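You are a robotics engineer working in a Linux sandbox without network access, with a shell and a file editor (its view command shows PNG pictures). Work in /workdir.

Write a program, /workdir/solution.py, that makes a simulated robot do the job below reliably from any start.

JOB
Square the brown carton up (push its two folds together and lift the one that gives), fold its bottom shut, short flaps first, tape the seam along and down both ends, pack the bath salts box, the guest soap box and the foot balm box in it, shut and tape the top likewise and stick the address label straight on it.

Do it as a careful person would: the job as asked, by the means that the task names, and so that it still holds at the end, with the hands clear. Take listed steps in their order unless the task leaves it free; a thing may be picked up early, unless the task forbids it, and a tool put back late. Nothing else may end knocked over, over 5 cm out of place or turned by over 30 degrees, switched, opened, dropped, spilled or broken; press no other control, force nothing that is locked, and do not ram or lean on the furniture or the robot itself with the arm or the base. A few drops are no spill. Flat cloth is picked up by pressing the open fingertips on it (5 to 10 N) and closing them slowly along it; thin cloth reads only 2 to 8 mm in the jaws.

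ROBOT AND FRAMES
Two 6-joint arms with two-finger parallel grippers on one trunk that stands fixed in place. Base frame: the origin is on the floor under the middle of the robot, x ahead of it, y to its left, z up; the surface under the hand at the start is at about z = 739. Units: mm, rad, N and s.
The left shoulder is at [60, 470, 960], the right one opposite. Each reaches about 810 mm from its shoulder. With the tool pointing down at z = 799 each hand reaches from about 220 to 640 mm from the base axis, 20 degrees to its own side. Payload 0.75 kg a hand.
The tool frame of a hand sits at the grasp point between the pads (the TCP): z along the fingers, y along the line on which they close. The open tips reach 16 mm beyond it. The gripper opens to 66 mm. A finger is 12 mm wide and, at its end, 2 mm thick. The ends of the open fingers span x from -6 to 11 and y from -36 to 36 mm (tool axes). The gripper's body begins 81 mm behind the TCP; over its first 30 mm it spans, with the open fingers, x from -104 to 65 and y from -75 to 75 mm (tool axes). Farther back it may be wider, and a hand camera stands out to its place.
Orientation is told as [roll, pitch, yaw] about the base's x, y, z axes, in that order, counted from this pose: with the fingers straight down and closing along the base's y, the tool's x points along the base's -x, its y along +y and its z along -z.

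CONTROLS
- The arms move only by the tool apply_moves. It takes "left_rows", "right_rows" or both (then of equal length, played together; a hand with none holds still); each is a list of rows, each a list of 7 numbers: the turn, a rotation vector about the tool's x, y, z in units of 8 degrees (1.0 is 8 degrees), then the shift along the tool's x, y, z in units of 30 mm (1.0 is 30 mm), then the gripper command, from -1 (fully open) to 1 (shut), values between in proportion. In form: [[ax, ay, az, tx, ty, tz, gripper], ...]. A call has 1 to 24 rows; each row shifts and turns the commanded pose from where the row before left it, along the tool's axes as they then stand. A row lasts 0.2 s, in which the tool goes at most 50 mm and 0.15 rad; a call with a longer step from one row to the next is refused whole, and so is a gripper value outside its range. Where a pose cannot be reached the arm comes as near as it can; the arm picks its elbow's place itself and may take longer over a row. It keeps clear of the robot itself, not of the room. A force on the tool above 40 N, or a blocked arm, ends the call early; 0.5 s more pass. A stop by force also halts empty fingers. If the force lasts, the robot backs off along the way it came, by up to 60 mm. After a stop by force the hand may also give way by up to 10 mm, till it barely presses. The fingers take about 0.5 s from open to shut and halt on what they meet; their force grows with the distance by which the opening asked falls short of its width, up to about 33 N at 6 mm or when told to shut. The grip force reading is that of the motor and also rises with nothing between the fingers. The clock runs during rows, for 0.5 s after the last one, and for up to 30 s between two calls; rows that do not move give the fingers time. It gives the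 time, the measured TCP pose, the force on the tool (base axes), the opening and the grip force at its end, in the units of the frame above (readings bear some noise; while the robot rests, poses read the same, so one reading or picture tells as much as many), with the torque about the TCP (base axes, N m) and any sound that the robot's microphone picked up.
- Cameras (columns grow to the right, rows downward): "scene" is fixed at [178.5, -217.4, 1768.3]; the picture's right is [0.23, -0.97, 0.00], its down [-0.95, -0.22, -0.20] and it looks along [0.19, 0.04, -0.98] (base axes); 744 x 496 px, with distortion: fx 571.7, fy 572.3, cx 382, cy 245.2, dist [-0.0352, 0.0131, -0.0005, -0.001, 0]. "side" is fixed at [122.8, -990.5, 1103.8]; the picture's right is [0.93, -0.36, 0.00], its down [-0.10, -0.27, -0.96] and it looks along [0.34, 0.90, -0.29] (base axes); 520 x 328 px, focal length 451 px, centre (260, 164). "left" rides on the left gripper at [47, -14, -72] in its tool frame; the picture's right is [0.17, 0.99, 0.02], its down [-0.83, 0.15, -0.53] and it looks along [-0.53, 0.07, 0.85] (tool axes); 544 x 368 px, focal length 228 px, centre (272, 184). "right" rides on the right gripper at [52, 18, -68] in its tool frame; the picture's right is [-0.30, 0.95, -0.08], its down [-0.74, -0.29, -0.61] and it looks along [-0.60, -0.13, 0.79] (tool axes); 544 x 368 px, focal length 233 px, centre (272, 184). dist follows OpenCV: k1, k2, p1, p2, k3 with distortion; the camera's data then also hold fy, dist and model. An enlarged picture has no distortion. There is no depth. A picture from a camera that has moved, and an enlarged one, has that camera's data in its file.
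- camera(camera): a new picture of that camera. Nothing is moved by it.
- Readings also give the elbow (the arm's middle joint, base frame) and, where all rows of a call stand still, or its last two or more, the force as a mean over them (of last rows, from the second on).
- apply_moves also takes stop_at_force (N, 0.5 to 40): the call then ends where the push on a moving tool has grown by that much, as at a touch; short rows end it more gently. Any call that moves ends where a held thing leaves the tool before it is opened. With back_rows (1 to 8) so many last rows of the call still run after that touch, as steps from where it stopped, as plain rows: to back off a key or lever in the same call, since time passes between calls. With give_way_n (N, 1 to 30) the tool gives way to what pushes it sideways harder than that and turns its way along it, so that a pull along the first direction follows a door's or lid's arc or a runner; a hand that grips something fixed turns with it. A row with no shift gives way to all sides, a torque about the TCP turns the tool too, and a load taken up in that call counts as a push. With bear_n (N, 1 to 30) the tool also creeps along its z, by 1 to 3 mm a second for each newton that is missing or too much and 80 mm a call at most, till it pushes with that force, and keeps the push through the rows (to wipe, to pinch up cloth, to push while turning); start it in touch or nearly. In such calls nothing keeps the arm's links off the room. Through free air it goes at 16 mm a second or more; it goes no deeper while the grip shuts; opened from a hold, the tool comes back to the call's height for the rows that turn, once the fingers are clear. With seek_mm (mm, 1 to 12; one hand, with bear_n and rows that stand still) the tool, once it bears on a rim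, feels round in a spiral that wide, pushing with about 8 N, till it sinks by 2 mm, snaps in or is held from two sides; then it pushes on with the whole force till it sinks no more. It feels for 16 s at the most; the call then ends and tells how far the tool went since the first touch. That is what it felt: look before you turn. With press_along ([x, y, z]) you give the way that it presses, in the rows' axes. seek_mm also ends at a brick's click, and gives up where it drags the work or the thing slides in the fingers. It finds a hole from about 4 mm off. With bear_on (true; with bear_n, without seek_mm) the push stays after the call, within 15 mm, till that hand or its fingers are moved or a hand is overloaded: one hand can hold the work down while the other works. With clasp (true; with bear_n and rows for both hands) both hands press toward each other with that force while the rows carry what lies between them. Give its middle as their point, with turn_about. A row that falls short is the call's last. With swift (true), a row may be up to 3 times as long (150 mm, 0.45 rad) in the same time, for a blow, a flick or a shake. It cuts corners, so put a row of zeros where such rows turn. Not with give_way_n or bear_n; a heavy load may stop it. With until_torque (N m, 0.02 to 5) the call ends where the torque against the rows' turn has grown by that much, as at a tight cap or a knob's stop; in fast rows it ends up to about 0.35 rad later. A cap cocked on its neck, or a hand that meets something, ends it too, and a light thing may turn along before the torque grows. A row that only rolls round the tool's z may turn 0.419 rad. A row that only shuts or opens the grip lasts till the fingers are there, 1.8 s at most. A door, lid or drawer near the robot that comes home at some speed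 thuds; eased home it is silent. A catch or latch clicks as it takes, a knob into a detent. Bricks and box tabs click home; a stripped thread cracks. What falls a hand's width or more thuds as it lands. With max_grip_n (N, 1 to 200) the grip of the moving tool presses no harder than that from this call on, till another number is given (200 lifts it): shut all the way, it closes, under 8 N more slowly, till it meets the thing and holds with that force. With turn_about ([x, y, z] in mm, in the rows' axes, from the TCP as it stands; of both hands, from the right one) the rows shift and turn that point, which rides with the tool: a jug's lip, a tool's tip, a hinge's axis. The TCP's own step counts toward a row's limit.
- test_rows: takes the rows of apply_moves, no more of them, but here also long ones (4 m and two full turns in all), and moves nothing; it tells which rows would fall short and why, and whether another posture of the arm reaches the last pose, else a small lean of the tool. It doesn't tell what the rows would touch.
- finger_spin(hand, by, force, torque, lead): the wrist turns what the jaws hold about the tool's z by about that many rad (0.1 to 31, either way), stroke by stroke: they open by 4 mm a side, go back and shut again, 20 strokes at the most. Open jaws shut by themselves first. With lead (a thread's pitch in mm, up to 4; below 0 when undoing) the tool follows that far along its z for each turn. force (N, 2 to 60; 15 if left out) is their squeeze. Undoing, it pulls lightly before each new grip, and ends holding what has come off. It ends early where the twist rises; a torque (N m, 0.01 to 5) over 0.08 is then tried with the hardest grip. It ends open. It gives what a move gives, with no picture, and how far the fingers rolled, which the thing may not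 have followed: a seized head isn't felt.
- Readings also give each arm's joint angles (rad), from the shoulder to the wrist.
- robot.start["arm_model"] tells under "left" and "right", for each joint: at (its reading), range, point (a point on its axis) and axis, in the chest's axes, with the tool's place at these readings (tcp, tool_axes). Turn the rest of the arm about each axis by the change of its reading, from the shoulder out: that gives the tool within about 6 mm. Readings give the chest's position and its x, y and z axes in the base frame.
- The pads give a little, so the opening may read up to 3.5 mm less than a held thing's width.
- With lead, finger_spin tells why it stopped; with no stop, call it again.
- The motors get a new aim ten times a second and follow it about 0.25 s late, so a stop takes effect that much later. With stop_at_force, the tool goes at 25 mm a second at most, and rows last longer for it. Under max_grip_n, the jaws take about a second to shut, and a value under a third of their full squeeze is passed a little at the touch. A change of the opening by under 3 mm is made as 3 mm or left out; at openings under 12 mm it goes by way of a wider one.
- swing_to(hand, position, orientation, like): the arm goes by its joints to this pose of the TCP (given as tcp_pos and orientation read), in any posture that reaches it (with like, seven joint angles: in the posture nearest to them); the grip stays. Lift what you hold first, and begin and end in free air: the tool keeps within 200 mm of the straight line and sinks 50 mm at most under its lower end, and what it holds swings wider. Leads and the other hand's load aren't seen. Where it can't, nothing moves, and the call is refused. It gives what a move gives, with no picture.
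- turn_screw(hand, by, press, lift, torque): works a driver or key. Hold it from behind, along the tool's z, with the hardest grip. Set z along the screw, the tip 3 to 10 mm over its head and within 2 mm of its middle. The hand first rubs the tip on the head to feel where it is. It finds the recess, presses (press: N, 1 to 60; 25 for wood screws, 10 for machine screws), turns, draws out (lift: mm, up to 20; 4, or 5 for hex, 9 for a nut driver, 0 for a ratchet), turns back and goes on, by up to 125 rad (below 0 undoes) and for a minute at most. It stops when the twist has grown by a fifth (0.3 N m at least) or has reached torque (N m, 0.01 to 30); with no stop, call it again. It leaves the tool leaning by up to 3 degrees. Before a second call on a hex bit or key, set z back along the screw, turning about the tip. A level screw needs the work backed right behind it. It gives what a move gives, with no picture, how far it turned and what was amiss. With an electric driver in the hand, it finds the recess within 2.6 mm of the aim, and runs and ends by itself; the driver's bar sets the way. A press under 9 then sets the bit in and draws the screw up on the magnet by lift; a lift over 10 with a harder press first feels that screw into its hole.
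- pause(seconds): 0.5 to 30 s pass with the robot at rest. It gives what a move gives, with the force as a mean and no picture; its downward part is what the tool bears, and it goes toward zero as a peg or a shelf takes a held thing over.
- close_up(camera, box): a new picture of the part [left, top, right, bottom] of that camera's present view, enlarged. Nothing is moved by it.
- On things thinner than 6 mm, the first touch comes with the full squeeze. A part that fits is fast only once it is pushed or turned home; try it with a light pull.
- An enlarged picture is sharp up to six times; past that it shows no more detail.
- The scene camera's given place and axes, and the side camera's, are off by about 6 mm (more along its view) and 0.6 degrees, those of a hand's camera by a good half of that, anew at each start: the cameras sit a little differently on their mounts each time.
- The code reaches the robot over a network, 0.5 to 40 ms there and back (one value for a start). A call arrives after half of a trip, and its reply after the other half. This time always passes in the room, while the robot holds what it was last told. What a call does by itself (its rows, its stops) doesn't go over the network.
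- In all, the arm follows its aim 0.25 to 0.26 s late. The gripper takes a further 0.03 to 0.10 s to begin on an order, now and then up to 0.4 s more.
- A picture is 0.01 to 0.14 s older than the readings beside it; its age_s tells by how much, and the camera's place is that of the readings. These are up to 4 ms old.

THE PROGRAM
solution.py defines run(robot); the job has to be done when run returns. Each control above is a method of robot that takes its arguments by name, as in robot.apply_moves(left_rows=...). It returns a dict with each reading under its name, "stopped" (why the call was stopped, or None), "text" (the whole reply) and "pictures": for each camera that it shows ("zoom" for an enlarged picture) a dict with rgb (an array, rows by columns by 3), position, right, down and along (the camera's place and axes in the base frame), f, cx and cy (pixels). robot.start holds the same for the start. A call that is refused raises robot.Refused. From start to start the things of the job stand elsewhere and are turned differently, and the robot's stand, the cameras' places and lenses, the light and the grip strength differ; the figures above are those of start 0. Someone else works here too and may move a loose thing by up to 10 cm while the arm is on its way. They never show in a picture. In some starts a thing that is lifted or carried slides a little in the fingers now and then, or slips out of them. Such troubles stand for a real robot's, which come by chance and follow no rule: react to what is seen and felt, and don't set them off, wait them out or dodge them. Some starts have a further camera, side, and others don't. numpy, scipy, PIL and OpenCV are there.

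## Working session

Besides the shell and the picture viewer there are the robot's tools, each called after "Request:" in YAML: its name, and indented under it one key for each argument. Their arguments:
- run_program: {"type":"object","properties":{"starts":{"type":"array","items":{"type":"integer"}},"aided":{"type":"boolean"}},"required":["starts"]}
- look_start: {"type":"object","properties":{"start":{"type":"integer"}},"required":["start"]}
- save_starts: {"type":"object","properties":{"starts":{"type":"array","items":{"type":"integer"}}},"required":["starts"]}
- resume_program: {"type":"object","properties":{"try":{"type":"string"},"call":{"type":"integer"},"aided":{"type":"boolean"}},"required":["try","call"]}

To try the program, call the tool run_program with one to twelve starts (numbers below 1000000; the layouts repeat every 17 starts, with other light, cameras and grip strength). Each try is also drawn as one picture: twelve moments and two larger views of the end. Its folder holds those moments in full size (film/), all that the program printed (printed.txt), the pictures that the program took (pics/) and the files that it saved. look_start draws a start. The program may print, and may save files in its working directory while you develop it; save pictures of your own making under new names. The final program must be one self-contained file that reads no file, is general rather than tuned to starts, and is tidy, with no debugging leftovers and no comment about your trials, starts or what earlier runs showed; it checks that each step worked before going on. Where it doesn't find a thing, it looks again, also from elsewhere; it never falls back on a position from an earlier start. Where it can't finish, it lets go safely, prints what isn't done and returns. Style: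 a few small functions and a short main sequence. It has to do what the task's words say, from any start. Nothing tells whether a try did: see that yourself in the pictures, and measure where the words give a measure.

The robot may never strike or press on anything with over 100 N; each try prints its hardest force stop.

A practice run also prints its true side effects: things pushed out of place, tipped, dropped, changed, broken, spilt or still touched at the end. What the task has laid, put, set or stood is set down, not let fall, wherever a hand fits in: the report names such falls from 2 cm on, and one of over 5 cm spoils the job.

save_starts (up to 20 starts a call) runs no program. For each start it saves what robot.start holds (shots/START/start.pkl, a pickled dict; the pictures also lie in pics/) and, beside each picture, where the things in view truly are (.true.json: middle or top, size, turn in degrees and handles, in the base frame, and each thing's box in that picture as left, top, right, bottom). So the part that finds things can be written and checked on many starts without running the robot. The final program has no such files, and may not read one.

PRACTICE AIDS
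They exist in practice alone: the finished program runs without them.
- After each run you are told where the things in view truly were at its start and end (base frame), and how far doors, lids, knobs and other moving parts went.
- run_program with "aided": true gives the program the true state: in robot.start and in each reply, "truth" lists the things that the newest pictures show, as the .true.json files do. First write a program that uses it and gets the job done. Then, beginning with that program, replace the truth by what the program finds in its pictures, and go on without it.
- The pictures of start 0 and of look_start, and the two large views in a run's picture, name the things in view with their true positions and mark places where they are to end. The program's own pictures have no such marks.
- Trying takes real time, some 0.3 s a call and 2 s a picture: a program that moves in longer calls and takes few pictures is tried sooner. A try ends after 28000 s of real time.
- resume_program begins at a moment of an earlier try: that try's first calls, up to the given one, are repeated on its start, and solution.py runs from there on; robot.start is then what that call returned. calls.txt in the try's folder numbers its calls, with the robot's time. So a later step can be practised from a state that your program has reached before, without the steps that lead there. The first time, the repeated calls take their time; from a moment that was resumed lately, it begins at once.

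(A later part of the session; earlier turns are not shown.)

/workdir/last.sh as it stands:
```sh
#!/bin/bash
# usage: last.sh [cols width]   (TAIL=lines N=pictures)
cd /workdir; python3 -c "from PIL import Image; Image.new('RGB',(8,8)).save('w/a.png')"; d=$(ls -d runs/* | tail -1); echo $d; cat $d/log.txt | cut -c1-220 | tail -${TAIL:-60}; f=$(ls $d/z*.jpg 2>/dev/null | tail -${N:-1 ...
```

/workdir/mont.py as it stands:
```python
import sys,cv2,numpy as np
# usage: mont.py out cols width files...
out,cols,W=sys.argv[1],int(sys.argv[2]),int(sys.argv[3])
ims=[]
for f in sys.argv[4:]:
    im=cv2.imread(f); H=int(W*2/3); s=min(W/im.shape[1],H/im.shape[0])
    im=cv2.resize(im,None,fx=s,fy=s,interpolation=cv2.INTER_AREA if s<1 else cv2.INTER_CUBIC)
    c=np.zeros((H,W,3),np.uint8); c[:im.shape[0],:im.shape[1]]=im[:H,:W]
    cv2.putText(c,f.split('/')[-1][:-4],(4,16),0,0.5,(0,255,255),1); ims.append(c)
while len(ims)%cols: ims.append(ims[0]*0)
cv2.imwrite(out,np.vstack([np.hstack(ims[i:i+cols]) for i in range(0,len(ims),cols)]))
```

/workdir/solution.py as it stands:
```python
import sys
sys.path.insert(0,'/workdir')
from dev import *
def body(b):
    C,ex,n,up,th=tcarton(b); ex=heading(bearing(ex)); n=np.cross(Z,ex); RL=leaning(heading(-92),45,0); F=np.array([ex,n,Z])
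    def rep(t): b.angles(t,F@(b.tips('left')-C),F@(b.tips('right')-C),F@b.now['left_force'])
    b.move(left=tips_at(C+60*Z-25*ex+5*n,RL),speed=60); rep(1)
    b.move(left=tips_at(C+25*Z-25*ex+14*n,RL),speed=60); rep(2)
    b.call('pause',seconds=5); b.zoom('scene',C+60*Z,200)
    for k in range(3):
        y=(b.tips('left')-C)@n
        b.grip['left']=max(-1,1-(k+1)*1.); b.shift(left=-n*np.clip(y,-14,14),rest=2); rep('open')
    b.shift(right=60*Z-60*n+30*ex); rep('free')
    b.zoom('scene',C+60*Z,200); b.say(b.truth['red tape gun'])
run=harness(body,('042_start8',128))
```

Request:
resume_program:
  try: "042_start8"
  call: 128
  aided: true

```text
start 8: the program ran to its end; ended at 203 s after 9 calls; force stops 0; side effects: gift carton back bottom is still touched; gift carton front bottom is still touched; picture: runs/043_start8/film.png
truly, at the start (base frame, mm): brown carton middle [495.0, -66.0, 741.0], turned -76.0 degrees; bath salts box middle [458.0, 141.0, 758.0], turned -160.0 degrees; brown carton inside top [451.0, -77.0, 818.0], turned -76.0 degrees; guest soap box middle [328.0, 153.0, 754.0], turned -63.0 degrees; foot balm box middle [361.0, 325.0, 756.0], turned 5.0 degrees; address label middle [503.0, 329.0, 814.0], turned -91.0 degrees; brown carton front bottom flap middle [408.0, -88.0, 741.0], turned to 0.0 degrees (shut 90.0, open 0.0); brown carton left bottom flap middle [404.0, -53.0, 747.0], turned to 0.0 degrees (shut 90.0, open 0.0); brown carton back bottom flap middle [445.0, -233.0, 750.0], turned to 0.0 degrees (shut 90.0, open 0.0); brown carton left wall middle [486.0, -32.0, 747.0], turned to 2.0 degrees (shut 90.0, open 0.0); label feeder middle [529.0, 328.0, 777.0], turned -91.0 degrees; brown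 carton back wall middle [531.0, -212.0, 750.0], turned to 178.0 degrees (shut 90.0, open 0.0); brown carton right bottom flap middle [457.0, -266.0, 744.0], turned to -0.0 degrees (shut 90.0, open 0.0); brown carton right wall middle [540.0, -246.0, 744.0], turned to 2.0 degrees (shut 90.0, open 0.0); brown carton left top flap middle [569.0, -11.0, 747.0], turned to 0.0 degrees (shut 90.0, open 0.0); brown carton front top flap middle [581.0, -45.0, 741.0], turned to 0.0 degrees (shut 90.0, open 0.0)
truly, at the end (base frame, mm): brown carton middle [363.0, -198.0, 862.0], turned -47.0 degrees; bath salts box middle [458.0, 141.0, 758.0], turned -160.0 degrees; brown carton inside top [418.0, -146.0, 908.0], turned -47.0 degrees; guest soap box middle [328.0, 153.0, 754.0], turned -63.0 degrees; foot balm box middle [361.0, 325.0, 756.0], turned 5.0 degrees; address label middle [503.0, 329.0, 814.0], turned -91.0 degrees; brown carton back bottom flap middle [442.0, -115.0, 915.0], turned to 90.4 degrees (shut 90.0, open 0.0); brown carton left bottom flap middle [366.0, -89.0, 908.0], turned to 93.3 degrees (shut 90.0, open 0.0); brown carton front bottom flap middle [390.0, -173.0, 913.0], turned to 90.4 degrees (shut 90.0, open 0.0); brown carton back wall middle [470.0, -88.0, 865.0], turned to 87.6 degrees (shut 90.0, open 0.0); brown carton right bottom flap middle [466.0, -198.0, 908.0], turned to 93.1 degrees (shut 90.0, open 0.0); brown carton left wall middle [340.0, -62.0, 863.0], turned to 92.4 degrees (shut 90.0, open 0.0); brown carton right wall middle [494.0, -224.0, 863.0], turned to 92.4 degrees (shut 90.0, open 0.0); brown carton back top flap middle [474.0, -84.0, 777.0], turned to -5.2 degrees (shut 90.0, open 0.0); brown carton left top flap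 middle [341.0, -60.0, 779.0], turned to 0.0 degrees (shut 90.0, open 0.0); brown carton front top flap middle [374.0, -188.0, 775.0], turned to 18.6 degrees (shut 90.0, open 0.0)
truly, parts that move: brown carton front bottom flap turns from 90 (shut) to 0 (open) degrees: 0 at the start, 0 to 90.5 on the way, 90.4 at the end; brown carton left bottom flap turns from 90 (shut) to 0 (open) degrees: 0 at the start, 0 to 93.4 on the way, 93.3 at the end; brown carton back bottom flap turns from 90 (shut) to 0 (open) degrees: 0 at the start, -1.5 to 90.4 on the way, 90.4 at the end; brown carton left wall turns from 90 (shut) to 0 (open) degrees: 2 at the start, 2 to 92.4 on the way, 92.4 at the end; brown carton back wall turns from 90 (shut) to 0 (open) degrees: 178 at the start, 87.6 to 178 on the way, 87.6 at the end; brown carton right bottom flap turns from 90 (shut) to 0 (open) degrees: -0 at the start, -0 to 94 on the way, 93.1 at the end; brown carton right wall turns from 90 (shut) to 0 (open) degrees: 2 at the start, 2 to 92.4 on the way, 92.4 at the end; brown carton left top flap turns from 90 (shut) to 0 (open) degrees: 0 at the start, 0 to 0 on the way, 0 at the end
```

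```bash
cd /workdir && ./last.sh 2 500; tail -2 runs/043*/log.txt | cut -c200-700
```

```text
runs/043_start8
[129] 1 [-24.6   7.4  63.2] [  2.1 -14.8  62.2] [-10.6   0.4   3.8] bbf=85 btf=-2 bw=88 fbf=90 ftf=6 lbf=93 lw=92 rbf=94 rw=92 | [[379.0, -176.0, 865.0], -48.0, 90]
[130] 2 [-15.6  11.7  56.9] [  2.1 -14.8  62.2] [ 3.4 -0.8 16.1] bbf=90 btf=-2 bw=88 fbf=90 ftf=6 lbf=93 lw=92 rbf=94 rw=92 | [[379.0, -176.0, 865.0], -48.0, 90]
[133] open [-14.6  11.3  56.2] [  2.2 -14.8  62. ] [ 2.5  1.9 15.2] bbf=90 btf=-2 bw=88 fbf=90 ftf=6 lbf=93 lw=92 rbf=94 rw=92 | [[379.0, -176.0, 865.0], -48.0, 90]
[134] open [-11.8  24.3  56.2] [  2.1 -15.1  62. ] [-3.8  5.9 18. ] bbf=90 btf=-2 bw=88 fbf=90 ftf=6 lbf=93 lw=92 rbf=94 rw=92 | [[379.0, -176.0, 865.0], -48.0, 90]
[135] open [-11.5  24.5  55.9] [  2.4 -15.2  61.9] [-15.9   8.9  18.2] bbf=90 btf=-2 bw=88 fbf=90 ftf=6 lbf=93 lw=92 rbf=94 rw=92 | [[379.0, -176.0, 865.0], -48.0, 90]
[136] free [-13.3  -5.2  54.7] [ 56.1 -87.8  88.7] [-3.8  3.5 15.1] bbf=90 btf=-5 bw=88 fbf=90 ftf=19 lbf=93 lw=92 rbf=93 rw=92 | [[363.0, -198.0, 862.0], -47.0, 89]
[137] {'name': 'red tape gun', 'centre': [737.0, -369.0, 768.0], 'size': [307.0, 125.0, 58.0], 'yaw': -11.0, 'tilt': 0, 'foot_top_z': [739.0, 797.0], 'handles': [[642.0, -368.0, 768.0]], 'n': 26}
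[137] END t 203.3 real 20.9
```

View /workdir/w/a.png

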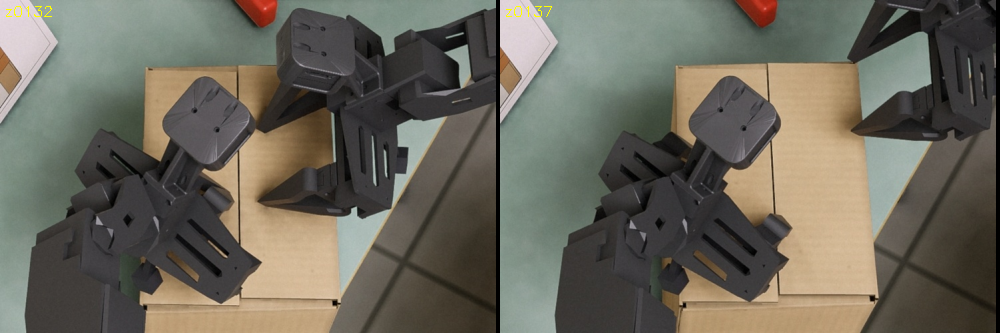

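```bash
cd /workdir && ls && wc -l src/*.py dev.py dry.py solution.py
```

```text
__pycache__
dev.py
dry.py
ex.py
fitk.py
last.sh
lay.py
lib0.py
mont.py
pics
runs
shots
solution.py
src
start0
w
  152 src/a1_geom.py
   34 src/a2_solids.py
  132 src/b_arms.py
   59 dev.py
   27 dry.py
   15 solution.py
  419 total
```

```bash
cd /workdir && cat src/a1_geom.py src/a2_solids.py src/b_arms.py
```

```text
import re

import cv2
import numpy as np
from scipy import ndimage, optimize
from scipy.spatial.transform import Rotation

X, Y, Z = np.eye(3)
HANDS = ("left", "right")


class Failed(Exception):
    """A step of the job could not be done."""


# ---------------------------------------------------------------- geometry (mm, degrees)

def turn(axis, degrees):
    return Rotation.from_rotvec(np.radians(degrees) * np.asarray(axis, float)).as_matrix()


def rotvec(R):
    return np.degrees(Rotation.from_matrix(R).as_rotvec())


def norm(v):
    return float(np.linalg.norm(v))


def unit(v):
    return np.asarray(v, float) / norm(v)


def sin(degrees):
    return np.sin(np.radians(degrees))


def cos(degrees):
    return np.cos(np.radians(degrees))


def heading(degrees):
    return np.array([cos(degrees), sin(degrees), 0.0])


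def bearing(v):
    return float(np.degrees(np.arctan2(v[1], v[0])))


def wrap(degrees, period=360):
    return (degrees + period / 2) % period - period / 2


def leaning(toward, tilt, roll=0):
    """Tool axes with the fingers tilted from straight down toward a level direction."""
    z = sin(tilt) * toward - cos(tilt) * Z
    x = -cos(tilt) * toward - sin(tilt) * Z
    return np.column_stack([x, np.cross(z, x), z]) @ turn(Z, roll)


def tips_at(point, R):
    """The tool pose that puts the fingertips on a point."""
    return np.asarray(point, float) - TIP * R[:, 2], R


def shifted(pose, by):
    return pose[0] + by, pose[1]


def between(a, b, t):
    return a[0] + t * (b[0] - a[0]), a[1] @ turn(rotvec(a[1].T @ b[1]), t)


# ---------------------------------------------------------------- the arms' kinematics

TIP = 16
SHOULDER = {"left": np.array([60.0, 470, 960]), "right": np.array([60.0, -470, 960])}
LIMITS = np.array([[-175, 175], [-104, 70], [2, 178], [-175, 175], [-105, 126], [-175, 175]])


def about_y(a):
    return np.array([[cos(a), 0, sin(a)], [0, 1, 0], [-sin(a), 0, cos(a)]])


def about_z(a):
    return np.array([[cos(a), -sin(a), 0], [sin(a), cos(a), 0], [0, 0, 1]])


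def outward(hand, point):
    """The level direction from a shoulder to a point."""
    return heading(bearing(point - SHOULDER[hand]))


def forward(hand, q):
    upper = about_z(q[0]) @ about_y(q[1])
    lower = upper @ about_y(q[2])
    R = lower @ about_z(q[3]) @ about_y(q[4]) @ about_z(q[5])
    return SHOULDER[hand] + upper @ [60, 0, 300] + 300 * lower[:, 2] + 200 * R[:, 2], R


def postures(hand, pose):
    """Both sets of joint angles that give a tool pose; none where it is too far."""
    d = pose[0] - 200 * pose[1][:, 2] - SHOULDER[hand]
    upper, crook = np.hypot(60, 300), bearing([300, 60])
    if norm(d) > 598:
        return []
    bend = np.degrees(np.arccos(max(-1, (d @ d - upper ** 2 - 300 ** 2) / (600 * upper))))
    lift = bearing([d[2], norm(d[:2])]) - bearing([upper + 300 * cos(bend), 300 * sin(bend)]) - crook
    M = (about_z(bearing(d)) @ about_y(lift + bend + crook)).T @ pose[1]
    nod = np.degrees(np.arccos(np.clip(M[2, 2], -1, 1)))
    return [np.array([bearing(d), lift, bend + crook, bearing(s * M[:2, 2]), s * nod,
                      bearing([-s * M[2, 0], s * M[2, 1]])]) for s in (1, -1)]


def leeway(q):
    """Degrees left to the nearest joint limit, or to a wrist too straight to steer."""
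    return float(min(*(q - LIMITS[:, 0]), *(LIMITS[:, 1] - q), abs(q[4]) - 12))


def follow(hand, q, path):
    """The joint angles at the end of a path begun at q, and the least leeway on it."""
    least, a = leeway(q), forward(hand, q)
    for b in path:
        n = int(max(norm(b[0] - a[0]) / 20, norm(rotvec(a[1].T @ b[1])) / 6)) + 1
        for k in range(1, n + 1):
            options = postures(hand, between(a, b, k / n))
            if not options:
                return q, -180
            q = min((q + wrap(o - q) for o in options), key=lambda o: norm(o - q))
            least = min(least, leeway(q))
        a = b
    return q, least


def best_posture(hand, path):
    """The posture in which to begin a path, and the leeway that it keeps."""
    rated = [(q, follow(hand, q, path[1:])[1]) for q in postures(hand, path[0])]
    return max(rated, key=lambda r: min(r[1], 25) - abs(r[0][3]) / 30, default=(None, -180))


def place_with_wrist(hand, q, point):
    """Joint angles that bring the tool to a point with the wrist joints as in q."""
    q = q.copy()
    for _ in range(8):
        p = forward(hand, q)[0]
        if norm(point - p) < 0.1:
            break
        J = np.column_stack([forward(hand, q + e)[0] - p for e in 0.1 * np.eye(6)[:3]]) * 10
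        q[:3] += np.clip(np.linalg.solve(J.T @ J + 0.01 * np.eye(3), J.T @ (point - p)), -10, 10)
        q[2] = np.clip(q[2], 30, 170)
    return q


# ---------------------------------------------------------------- solids, as lists of blocks

def block(origin, R, low, high):
    low, high = np.asarray(low, float), np.asarray(high, float)
    return origin + R @ (low + high) / 2, R, np.abs(high - low) / 2


def finger_blocks(pose, width):
    slices = (4, 16, 8, 5), (-14, 4, 14, 11), (-34, -14, 21, 18), (-75, -34, 29, 22)
    return [block(*pose, [-x, s * width / 2, low], [x, s * (width / 2 + y), high])
            for low, high, x, y in slices for s in (1, -1)]


def body_blocks(hand, pose):
    """The gripper's body with its cameras, the wrist and the forearm."""
    parts = (([-30, -75, -100], [30, 75, -77]), ([-112, -26, -138], [15, 26, -95]),
             ([15, -28, -105], [65, 28, -66]), ([-36, -36, -225], [36, 36, -125]))
    blocks = [block(*pose, *part) for part in parts]
    for q in postures(hand, pose)[:1]:
        blocks.append(block(pose[0] - 200 * pose[1][:, 2], about_z(q[0]) @ about_y(q[1] + q[2]),
                            [-30, -30, -300], [30, 30, 20]))
    return blocks


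def gaps(some, others):
    """How far each block is at least from each of the others; below 0 they overlap."""
    ca, Ra, ha = (np.array(v)[:, None] for v in zip(*some))
    cb, Rb, hb = (np.array(v)[None] for v in zip(*others))
    A, B = np.broadcast_arrays(Ra.swapaxes(-1, -2), Rb.swapaxes(-1, -2))
    across = np.cross(A[:, :, :, None], B[:, :, None]).reshape(*A.shape[:2], 9, 3) + 1e-9
    axes = np.concatenate([A, B, across / np.linalg.norm(across, axis=-1, keepdims=True)], axis=2)
    spans = sum((np.abs(axes @ R) * h[:, :, None]).sum(-1) for R, h in ((Ra, ha), (Rb, hb)))
    return (np.abs((axes * (ca - cb)[:, :, None]).sum(-1)) - spans).max(-1)

class Arms:
    """Moves the two hands and keeps the books on what they were last told."""

    def __init__(self, robot):
        self.robot, self.now = robot, robot.start
        self.grip = {h: -1.0 for h in HANDS}
        self.aim = {h: self.pose(h) for h in HANDS}

    def call(self, control, **arguments):
        reply = getattr(self.robot, control)(**arguments)
        if "left_tcp_pos" in reply:
            self.now = reply
        return reply

    def pose(self, hand):
        R = Rotation.from_euler("xyz", self.now[hand + "_orientation"]).as_matrix()
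        return np.array(self.now[hand + "_tcp_pos"]), R @ np.diag([-1.0, 1, -1])

    def tips(self, hand):
        p, R = self.pose(hand)
        return p + TIP * R[:, 2]

    def width(self, hand):
        return self.now[hand + "_grip_width"]

    def joints(self, hand):
        q = np.degrees(self.now[hand + "_joint angles"])[[0, 1, 3, 4, 5, 6]]
        return q * ([-1, 1, 1, -1, 1, -1] if hand == "left" else 1)

    def play(self, ways, **options):
        """Send lists of poses, one row each. Tells whether all of them were run."""
        count = max(map(len, ways.values()))
        ways = {h: [self.aim[h]] + w + w[-1:] * (count - len(w)) for h, w in ways.items()}
        for i in range(0, count, 24):
            rows = {h + "_rows": [np.r_[rotvec(a[1].T @ b[1]) / 8, a[1].T @ (b[0] - a[0]) / 30, self.grip[h]].tolist()
                                  for a, b in zip(w[i:i + 24], w[i + 1:])] for h, w in ways.items()}
            reply = self.call("apply_moves", **rows, **options)
            short = re.search(r"(left|right) hand out of reach.*?row (\d+)", reply["text"])
            last = i + int(short[2]) if short else min(i + 24, count)
            self.aim.update({h: w[last] for h, w in ways.items()})
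            if reply["stopped"] or short:
                self.aim.update({h: self.pose(h) for h in (HANDS if reply["stopped"] else [short[1]])})
                return False
        return True

    def move(self, left=None, right=None, speed=150, rest=0, **options):
        """Take one hand or both in straight lines through a pose or a list of poses."""
        paths = as_paths(left, right)
        ways = {h: [self.aim[h]] for h in paths}
        for i in range(max(map(len, paths.values()))):
            legs = {h: (ways[h][-1], p[min(i, len(p) - 1)]) for h, p in paths.items()}
            n = max(row_count(a, b, speed / 5, min(8, speed / 15)) for a, b in legs.values())
            for h, (a, b) in legs.items():
                ways[h] += [between(a, b, k / n) for k in range(1, n + 1)]
        return self.play({h: w[1:] + w[-1:] * rest for h, w in ways.items()}, **options)

    def shift(self, left=None, right=None, **options):
        return self.move(**{h: shifted(self.aim[h], by) for h, by in zip(HANDS, (left, right))
                            if by is not None}, **options)

    def settle(self, left=None, right=None, within=2.0):
        """Aim past what the soft joints leave undone till the hands read as wanted."""
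        goals = {h: p[0] for h, p in as_paths(left, right).items()}
        for _ in range(4):
            fixes = {h: (self.aim[h][0] + np.clip(p - self.pose(h)[0], -20, 20), R @ self.pose(h)[1].T @ self.aim[h][1])
                     for h, (p, R) in goals.items() if norm(p - self.pose(h)[0]) > within}
            if not fixes or not self.move(**fixes):
                break

    def leading(self, hand, pose):
        """A pose plus the lead by which the aim now runs ahead of the hand."""
        p, R = self.pose(hand)
        return pose[0] + self.aim[hand][0] - p, self.aim[hand][1] @ R.T @ pose[1]

    def track(self, left=None, right=None, speed=100):
        """Follow paths under load, pose by pose, making up for what the joints give."""
        paths = as_paths(left, right)
        return all(self.move(**{h: self.leading(h, pose) for h, pose in zip(paths, poses)}, speed=speed)
                   for poses in zip(*paths.values()))

    def jaws(self, rest=3, force=200, **widths):
        self.grip.update({h: 1 - w / 33 for h, w in widths.items()})
        return self.play({h: [self.aim[h]] * (1 + rest) for h in widths}, max_grip_n=force)

    def swing(self, hand, goal, height):
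        """Poses that lead up, across and down to a posture, turning the wrist while high."""
        q, way = self.joints(hand), []
        ends = [forward(hand, q)[0], forward(hand, goal)[0]]
        high = [SHOULDER[hand] + outward(hand, p) * np.clip(norm((p - SHOULDER[hand])[:2]), 330, 470)
                + Z * (max(height, p[2]) - SHOULDER[hand][2]) for p in ends]
        for point, wrist in (high[0], q[3:]), (high[1], goal[3:]), (ends[1], goal[3:]):
            p, w = forward(hand, q)[0], q[3:].copy()
            n = int(max(norm(point - p) / 10, np.abs(wrist - w).sum() / 3)) + 1
            for t in np.arange(1, n + 1) / n:
                q = place_with_wrist(hand, np.r_[q[:3], w + t * (wrist - w)], p + t * (point - p))
                way.append(q)
        return thinned(hand, self.aim[hand], way + [goal])

    def reach(self, left=None, right=None, height=1080, **widths):
        """Go through free air to where paths begin, in postures that suit the whole paths."""
        self.grip.update({h[:-6]: 1 - w / 33 for h, w in widths.items()})
        ways = {}
        for hand, path in as_paths(left, right).items():
            q, room = best_posture(hand, path)
            if room < 0:
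                raise Failed(f"the {hand} hand cannot reach {path[0][0].round()}")
            ways[hand] = self.swing(hand, q, height)
        if not self.play(ways):
            raise Failed("an arm was stopped on its way")


def as_paths(left, right):
    return {h: [p] if isinstance(p, tuple) else list(p) for h, p in zip(HANDS, (left, right)) if p is not None}


def thinned(hand, begin, way):
    """As few poses of a fine joint path as a row's limits allow."""
    poses, kept = [begin], way[0]
    for q, ahead in zip(way, way[1:]):
        p, R = forward(hand, ahead)
        if norm(p - poses[-1][0]) > 47 or norm(rotvec(poses[-1][1].T @ R)) > 8.2 or np.abs(ahead - kept).max() > 14:
            poses.append(forward(hand, q))
            kept = q
    poses.append(forward(hand, way[-1]))
    return [between(a, b, (k + 1) / n) for a, b in zip(poses, poses[1:])
            for n in [row_count(a, b, 48, 8.4)] for k in range(n)]


def row_count(a, b, step, angle):
    return int(max(norm(b[0] - a[0]) / step, norm(rotvec(a[1].T @ b[1])) / angle)) + 1
```

```bash
cd /workdir && cat dev.py dry.py last.sh solution.py
```

```text
"""development harness: loads src/*.py into this namespace, logs, saves state for resume"""
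import glob, pickle, time, traceback, os
for f in sorted(glob.glob('/workdir/src/*.py')): exec(compile(open(f).read(),f,'exec'))
np.set_printoptions(precision=1,suppress=True,linewidth=200)
from lib0 import project as proj0
class Dev(Arms):
    def __init__(s,robot,resume=None):
        s.n=0; s.hist={}; s.log=open('log.txt','w'); s.v={}; s.truth={}; s.t0=time.time()
        if resume:
            s.robot=robot
            s.hist={k:v for k,v in pickle.load(open(f'/workdir/runs/{resume[0]}/hist.pkl','rb')).items() if k<=resume[1]}
            s.n=resume[1]; s.__dict__.update(pickle.loads(s.hist[s.n]))
        else:
            Arms.__init__(s,robot); s.cams={c:{**p,'rgb':p['rgb'][:,:,:0]} for c,p in s.now['pictures'].items()}; s.note(s.now)
    def say(s,*a): print(f'[{s.n}]',*[round(x,1) if isinstance(x,float) else x for x in a],file=s.log,flush=True)
    def note(s,r):
        for t in r.get('truth',[]): s.truth[t['name'].replace('brown carton ','')]={**t,'n':s.n}
    def save(s,disk=False):
        d={k:v for k,v in s.__dict__.items() if k not in('robot','hist','log','t0')}; d['now']={k:v for k,v in s.now.items() if k not in('pictures','truth','text')}
        s.hist[s.n]=pickle.dumps(d)
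        if disk: pickle.dump(s.hist,open('hist.pkl','wb'))
    def call(s,name,**kw):
        s.save(); s.n+=1
        r=Arms.call(s,name,**kw); s.note(r)
        if name=='apply_moves':
            extra=[l for l in r['text'].split('\n') if not l.startswith(('left_','right_','chest','t:','right joints allow','left joints allow','stops so far'))]
            if r['stopped'] or extra: s.say('STOP',extra)
        return r
    def show(s,*hs):
        for h in hs or HANDS:
            p,R=s.pose(h); c=s.aim[h]
            s.say(h[0],'tips',s.tips(h),'e',p-c[0],'F',s.now[h+'_force'],'w',s.width(h))
    def zoom(s,c,P,half):
        pic=s.cams[c]; u,v=proj0(pic,P)[0]; H,W=pic['rgb'].shape[:2]
        d=min(half*pic['f']/((np.array(P)-pic['position'])@pic['along']),W/2); a=d*H/W
        u=np.clip(u,d,W-d); v=np.clip(v,a,H-a)
        r=s.call('close_up',camera=c,box=[int(u-d),int(v-a),int(u+d),int(v+a)])['pictures']['zoom']
        cv2.imwrite(f'z{s.n:04d}.jpg',r['rgb'][...,::-1]); return r
    def snap(s,c):
        r=s.call('camera',camera=c)['pictures'][c]; cv2.imwrite(f'z{s.n:04d}.jpg',r['rgb'][...,::-1]); return r
    def angles(s,*pre):
        f=s.truth.get('brown carton',{})
        s.say(*pre,' '.join(f"{''.join(w[0] for w in k.split())}={t['now']:.0f}" for k,t in sorted(s.truth.items()) if 'now' in t and t['n']==s.n and abs(t['now'])>=1.5),
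              '|',[f.get(k) for k in('centre','yaw','tilt')] if f.get('n')==s.n else None)
def harness(body,resume=None):
    def run(robot):
        b=Dev(robot,resume)
        try: body(b)
        except Exception: b.say(traceback.format_exc()[-900:])
        b.save(True); b.say('END t',b.now['t'],'real',time.time()-b.t0)
    return run
def tcarton(b):
    """true frame: centre, ex, n (front->back normal), up (toward bottom flaps), theta"""
    P={k:np.array(b.truth[k]['centre']) for k in('brown carton','back wall','left wall','right wall')}
    C=sum(P.values())/4; ex=unit(P['right wall']-P['left wall']); w=unit(P['back wall']-P['brown carton'])
    up=unit(np.cross(ex,w)); return C,ex,np.cross(up,ex),up,b.truth['left wall']['now']
def hgap(b,L=None,R=None):
    L=L or b.aim['left']; R=R or b.aim['right']
    return round(gaps(body_blocks('left',L)+finger_blocks(L,33*(1-b.grip['left'])),body_blocks('right',R)+finger_blocks(R,33*(1-b.grip['right']))).min())
"""dry run of solution.py on an ideal robot (truth frozen): catches reach errors and exceptions"""
import sys,os,re,pickle; sys.path.insert(0,'/workdir'); os.makedirs('/workdir/w/dry',exist_ok=True); os.chdir('/workdir/w/dry')
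from dev import *
import solution
m=re.search(r"harness\(body,\('(\w+)',(\d+)\)",open('/workdir/solution.py').read())
class Mock:
    Refused=ValueError
    def __init__(s):
        if m: d=pickle.loads(pickle.load(open(f'/workdir/runs/{m[1]}/hist.pkl','rb'))[int(m[2])]); s.start=dict(d['now']); s.aim=dict(d['aim'])
        else:
            import lay; s.start=pickle.load(open(f'/workdir/shots/{sys.argv[1]}/start.pkl','rb')); s.start['truth']=list(lay.truth(int(sys.argv[1])).values())
        a=Arms(s); s.q={h:a.joints(h) for h in HANDS}; s.now=dict(s.start)
        if not m: s.aim=dict(a.aim)
    def apply_moves(s,**kw):
        for h in HANDS:
            for r in kw.get(h+'_rows',[]):
                p,R=s.aim[h]; r=np.array(r); assert norm(r[:3])*8<=8.6 and norm(r[3:6])*30<=50
                s.aim[h]=p,R=p+R@r[3:6]*30,R@turn(r[:3],8); s.q[h],room=follow(h,s.q[h],[(p,R)])
                if room<-8: print('DRY limit',h,p.round(),s.q[h].round(),room)
                q=np.radians(s.q[h]*([-1,1,1,-1,1,-1] if h=='left' else 1))
                s.now.update({h+'_tcp_pos':list(p),h+'_orientation':list(Rotation.from_matrix(R@np.diag([-1.,1,-1])).as_euler('xyz')),h+'_grip_width':max(33*(1-r[6]),2.5),h+'_joint angles':list(np.insert(q,2,0))})
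        return {**s.now,'text':'t:','stopped':None}
    def pause(s,**k): return s.apply_moves()
    def close_up(s,**k): return {'pictures':{'zoom':{'rgb':np.zeros((8,8,3),np.uint8)}}}
    def camera(s,camera): return {'pictures':{camera:{'rgb':np.zeros((8,8,3),np.uint8)}}}
solution.run(Mock())
t=open('log.txt').read(); print(t if os.environ.get('ALL') else t[-700:] if 'Error' in t or 'Failed' in t else 'dry ok')
#!/bin/bash
# usage: last.sh [cols width]   (TAIL=lines N=pictures)
cd /workdir; python3 -c "from PIL import Image; Image.new('RGB',(8,8)).save('w/a.png')"; d=$(ls -d runs/* | tail -1); echo $d; cat $d/log.txt | cut -c1-220 | tail -${TAIL:-60}; f=$(ls $d/z*.jpg 2>/dev/null | tail -${N:-12}); [ -n "$f" ] && python3 mont.py w/a.png ${1:-3} ${2:-450} $f
import sys
sys.path.insert(0,'/workdir')
from dev import *
def body(b):
    C,ex,n,up,th=tcarton(b); ex=heading(bearing(ex)); n=np.cross(Z,ex); RL=leaning(heading(-92),45,0); F=np.array([ex,n,Z])
    def rep(t): b.angles(t,F@(b.tips('left')-C),F@(b.tips('right')-C),F@b.now['left_force'])
    b.move(left=tips_at(C+60*Z-25*ex+5*n,RL),speed=60); rep(1)
    b.move(left=tips_at(C+25*Z-25*ex+14*n,RL),speed=60); rep(2)
    b.call('pause',seconds=5); b.zoom('scene',C+60*Z,200)
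    for k in range(3):
        y=(b.tips('left')-C)@n
        b.grip['left']=max(-1,1-(k+1)*1.); b.shift(left=-n*np.clip(y,-14,14),rest=2); rep('open')
    b.shift(right=60*Z-60*n+30*ex); rep('free')
    b.zoom('scene',C+60*Z,200); b.say(b.truth['red tape gun'])
run=harness(body,('042_start8',128))
```

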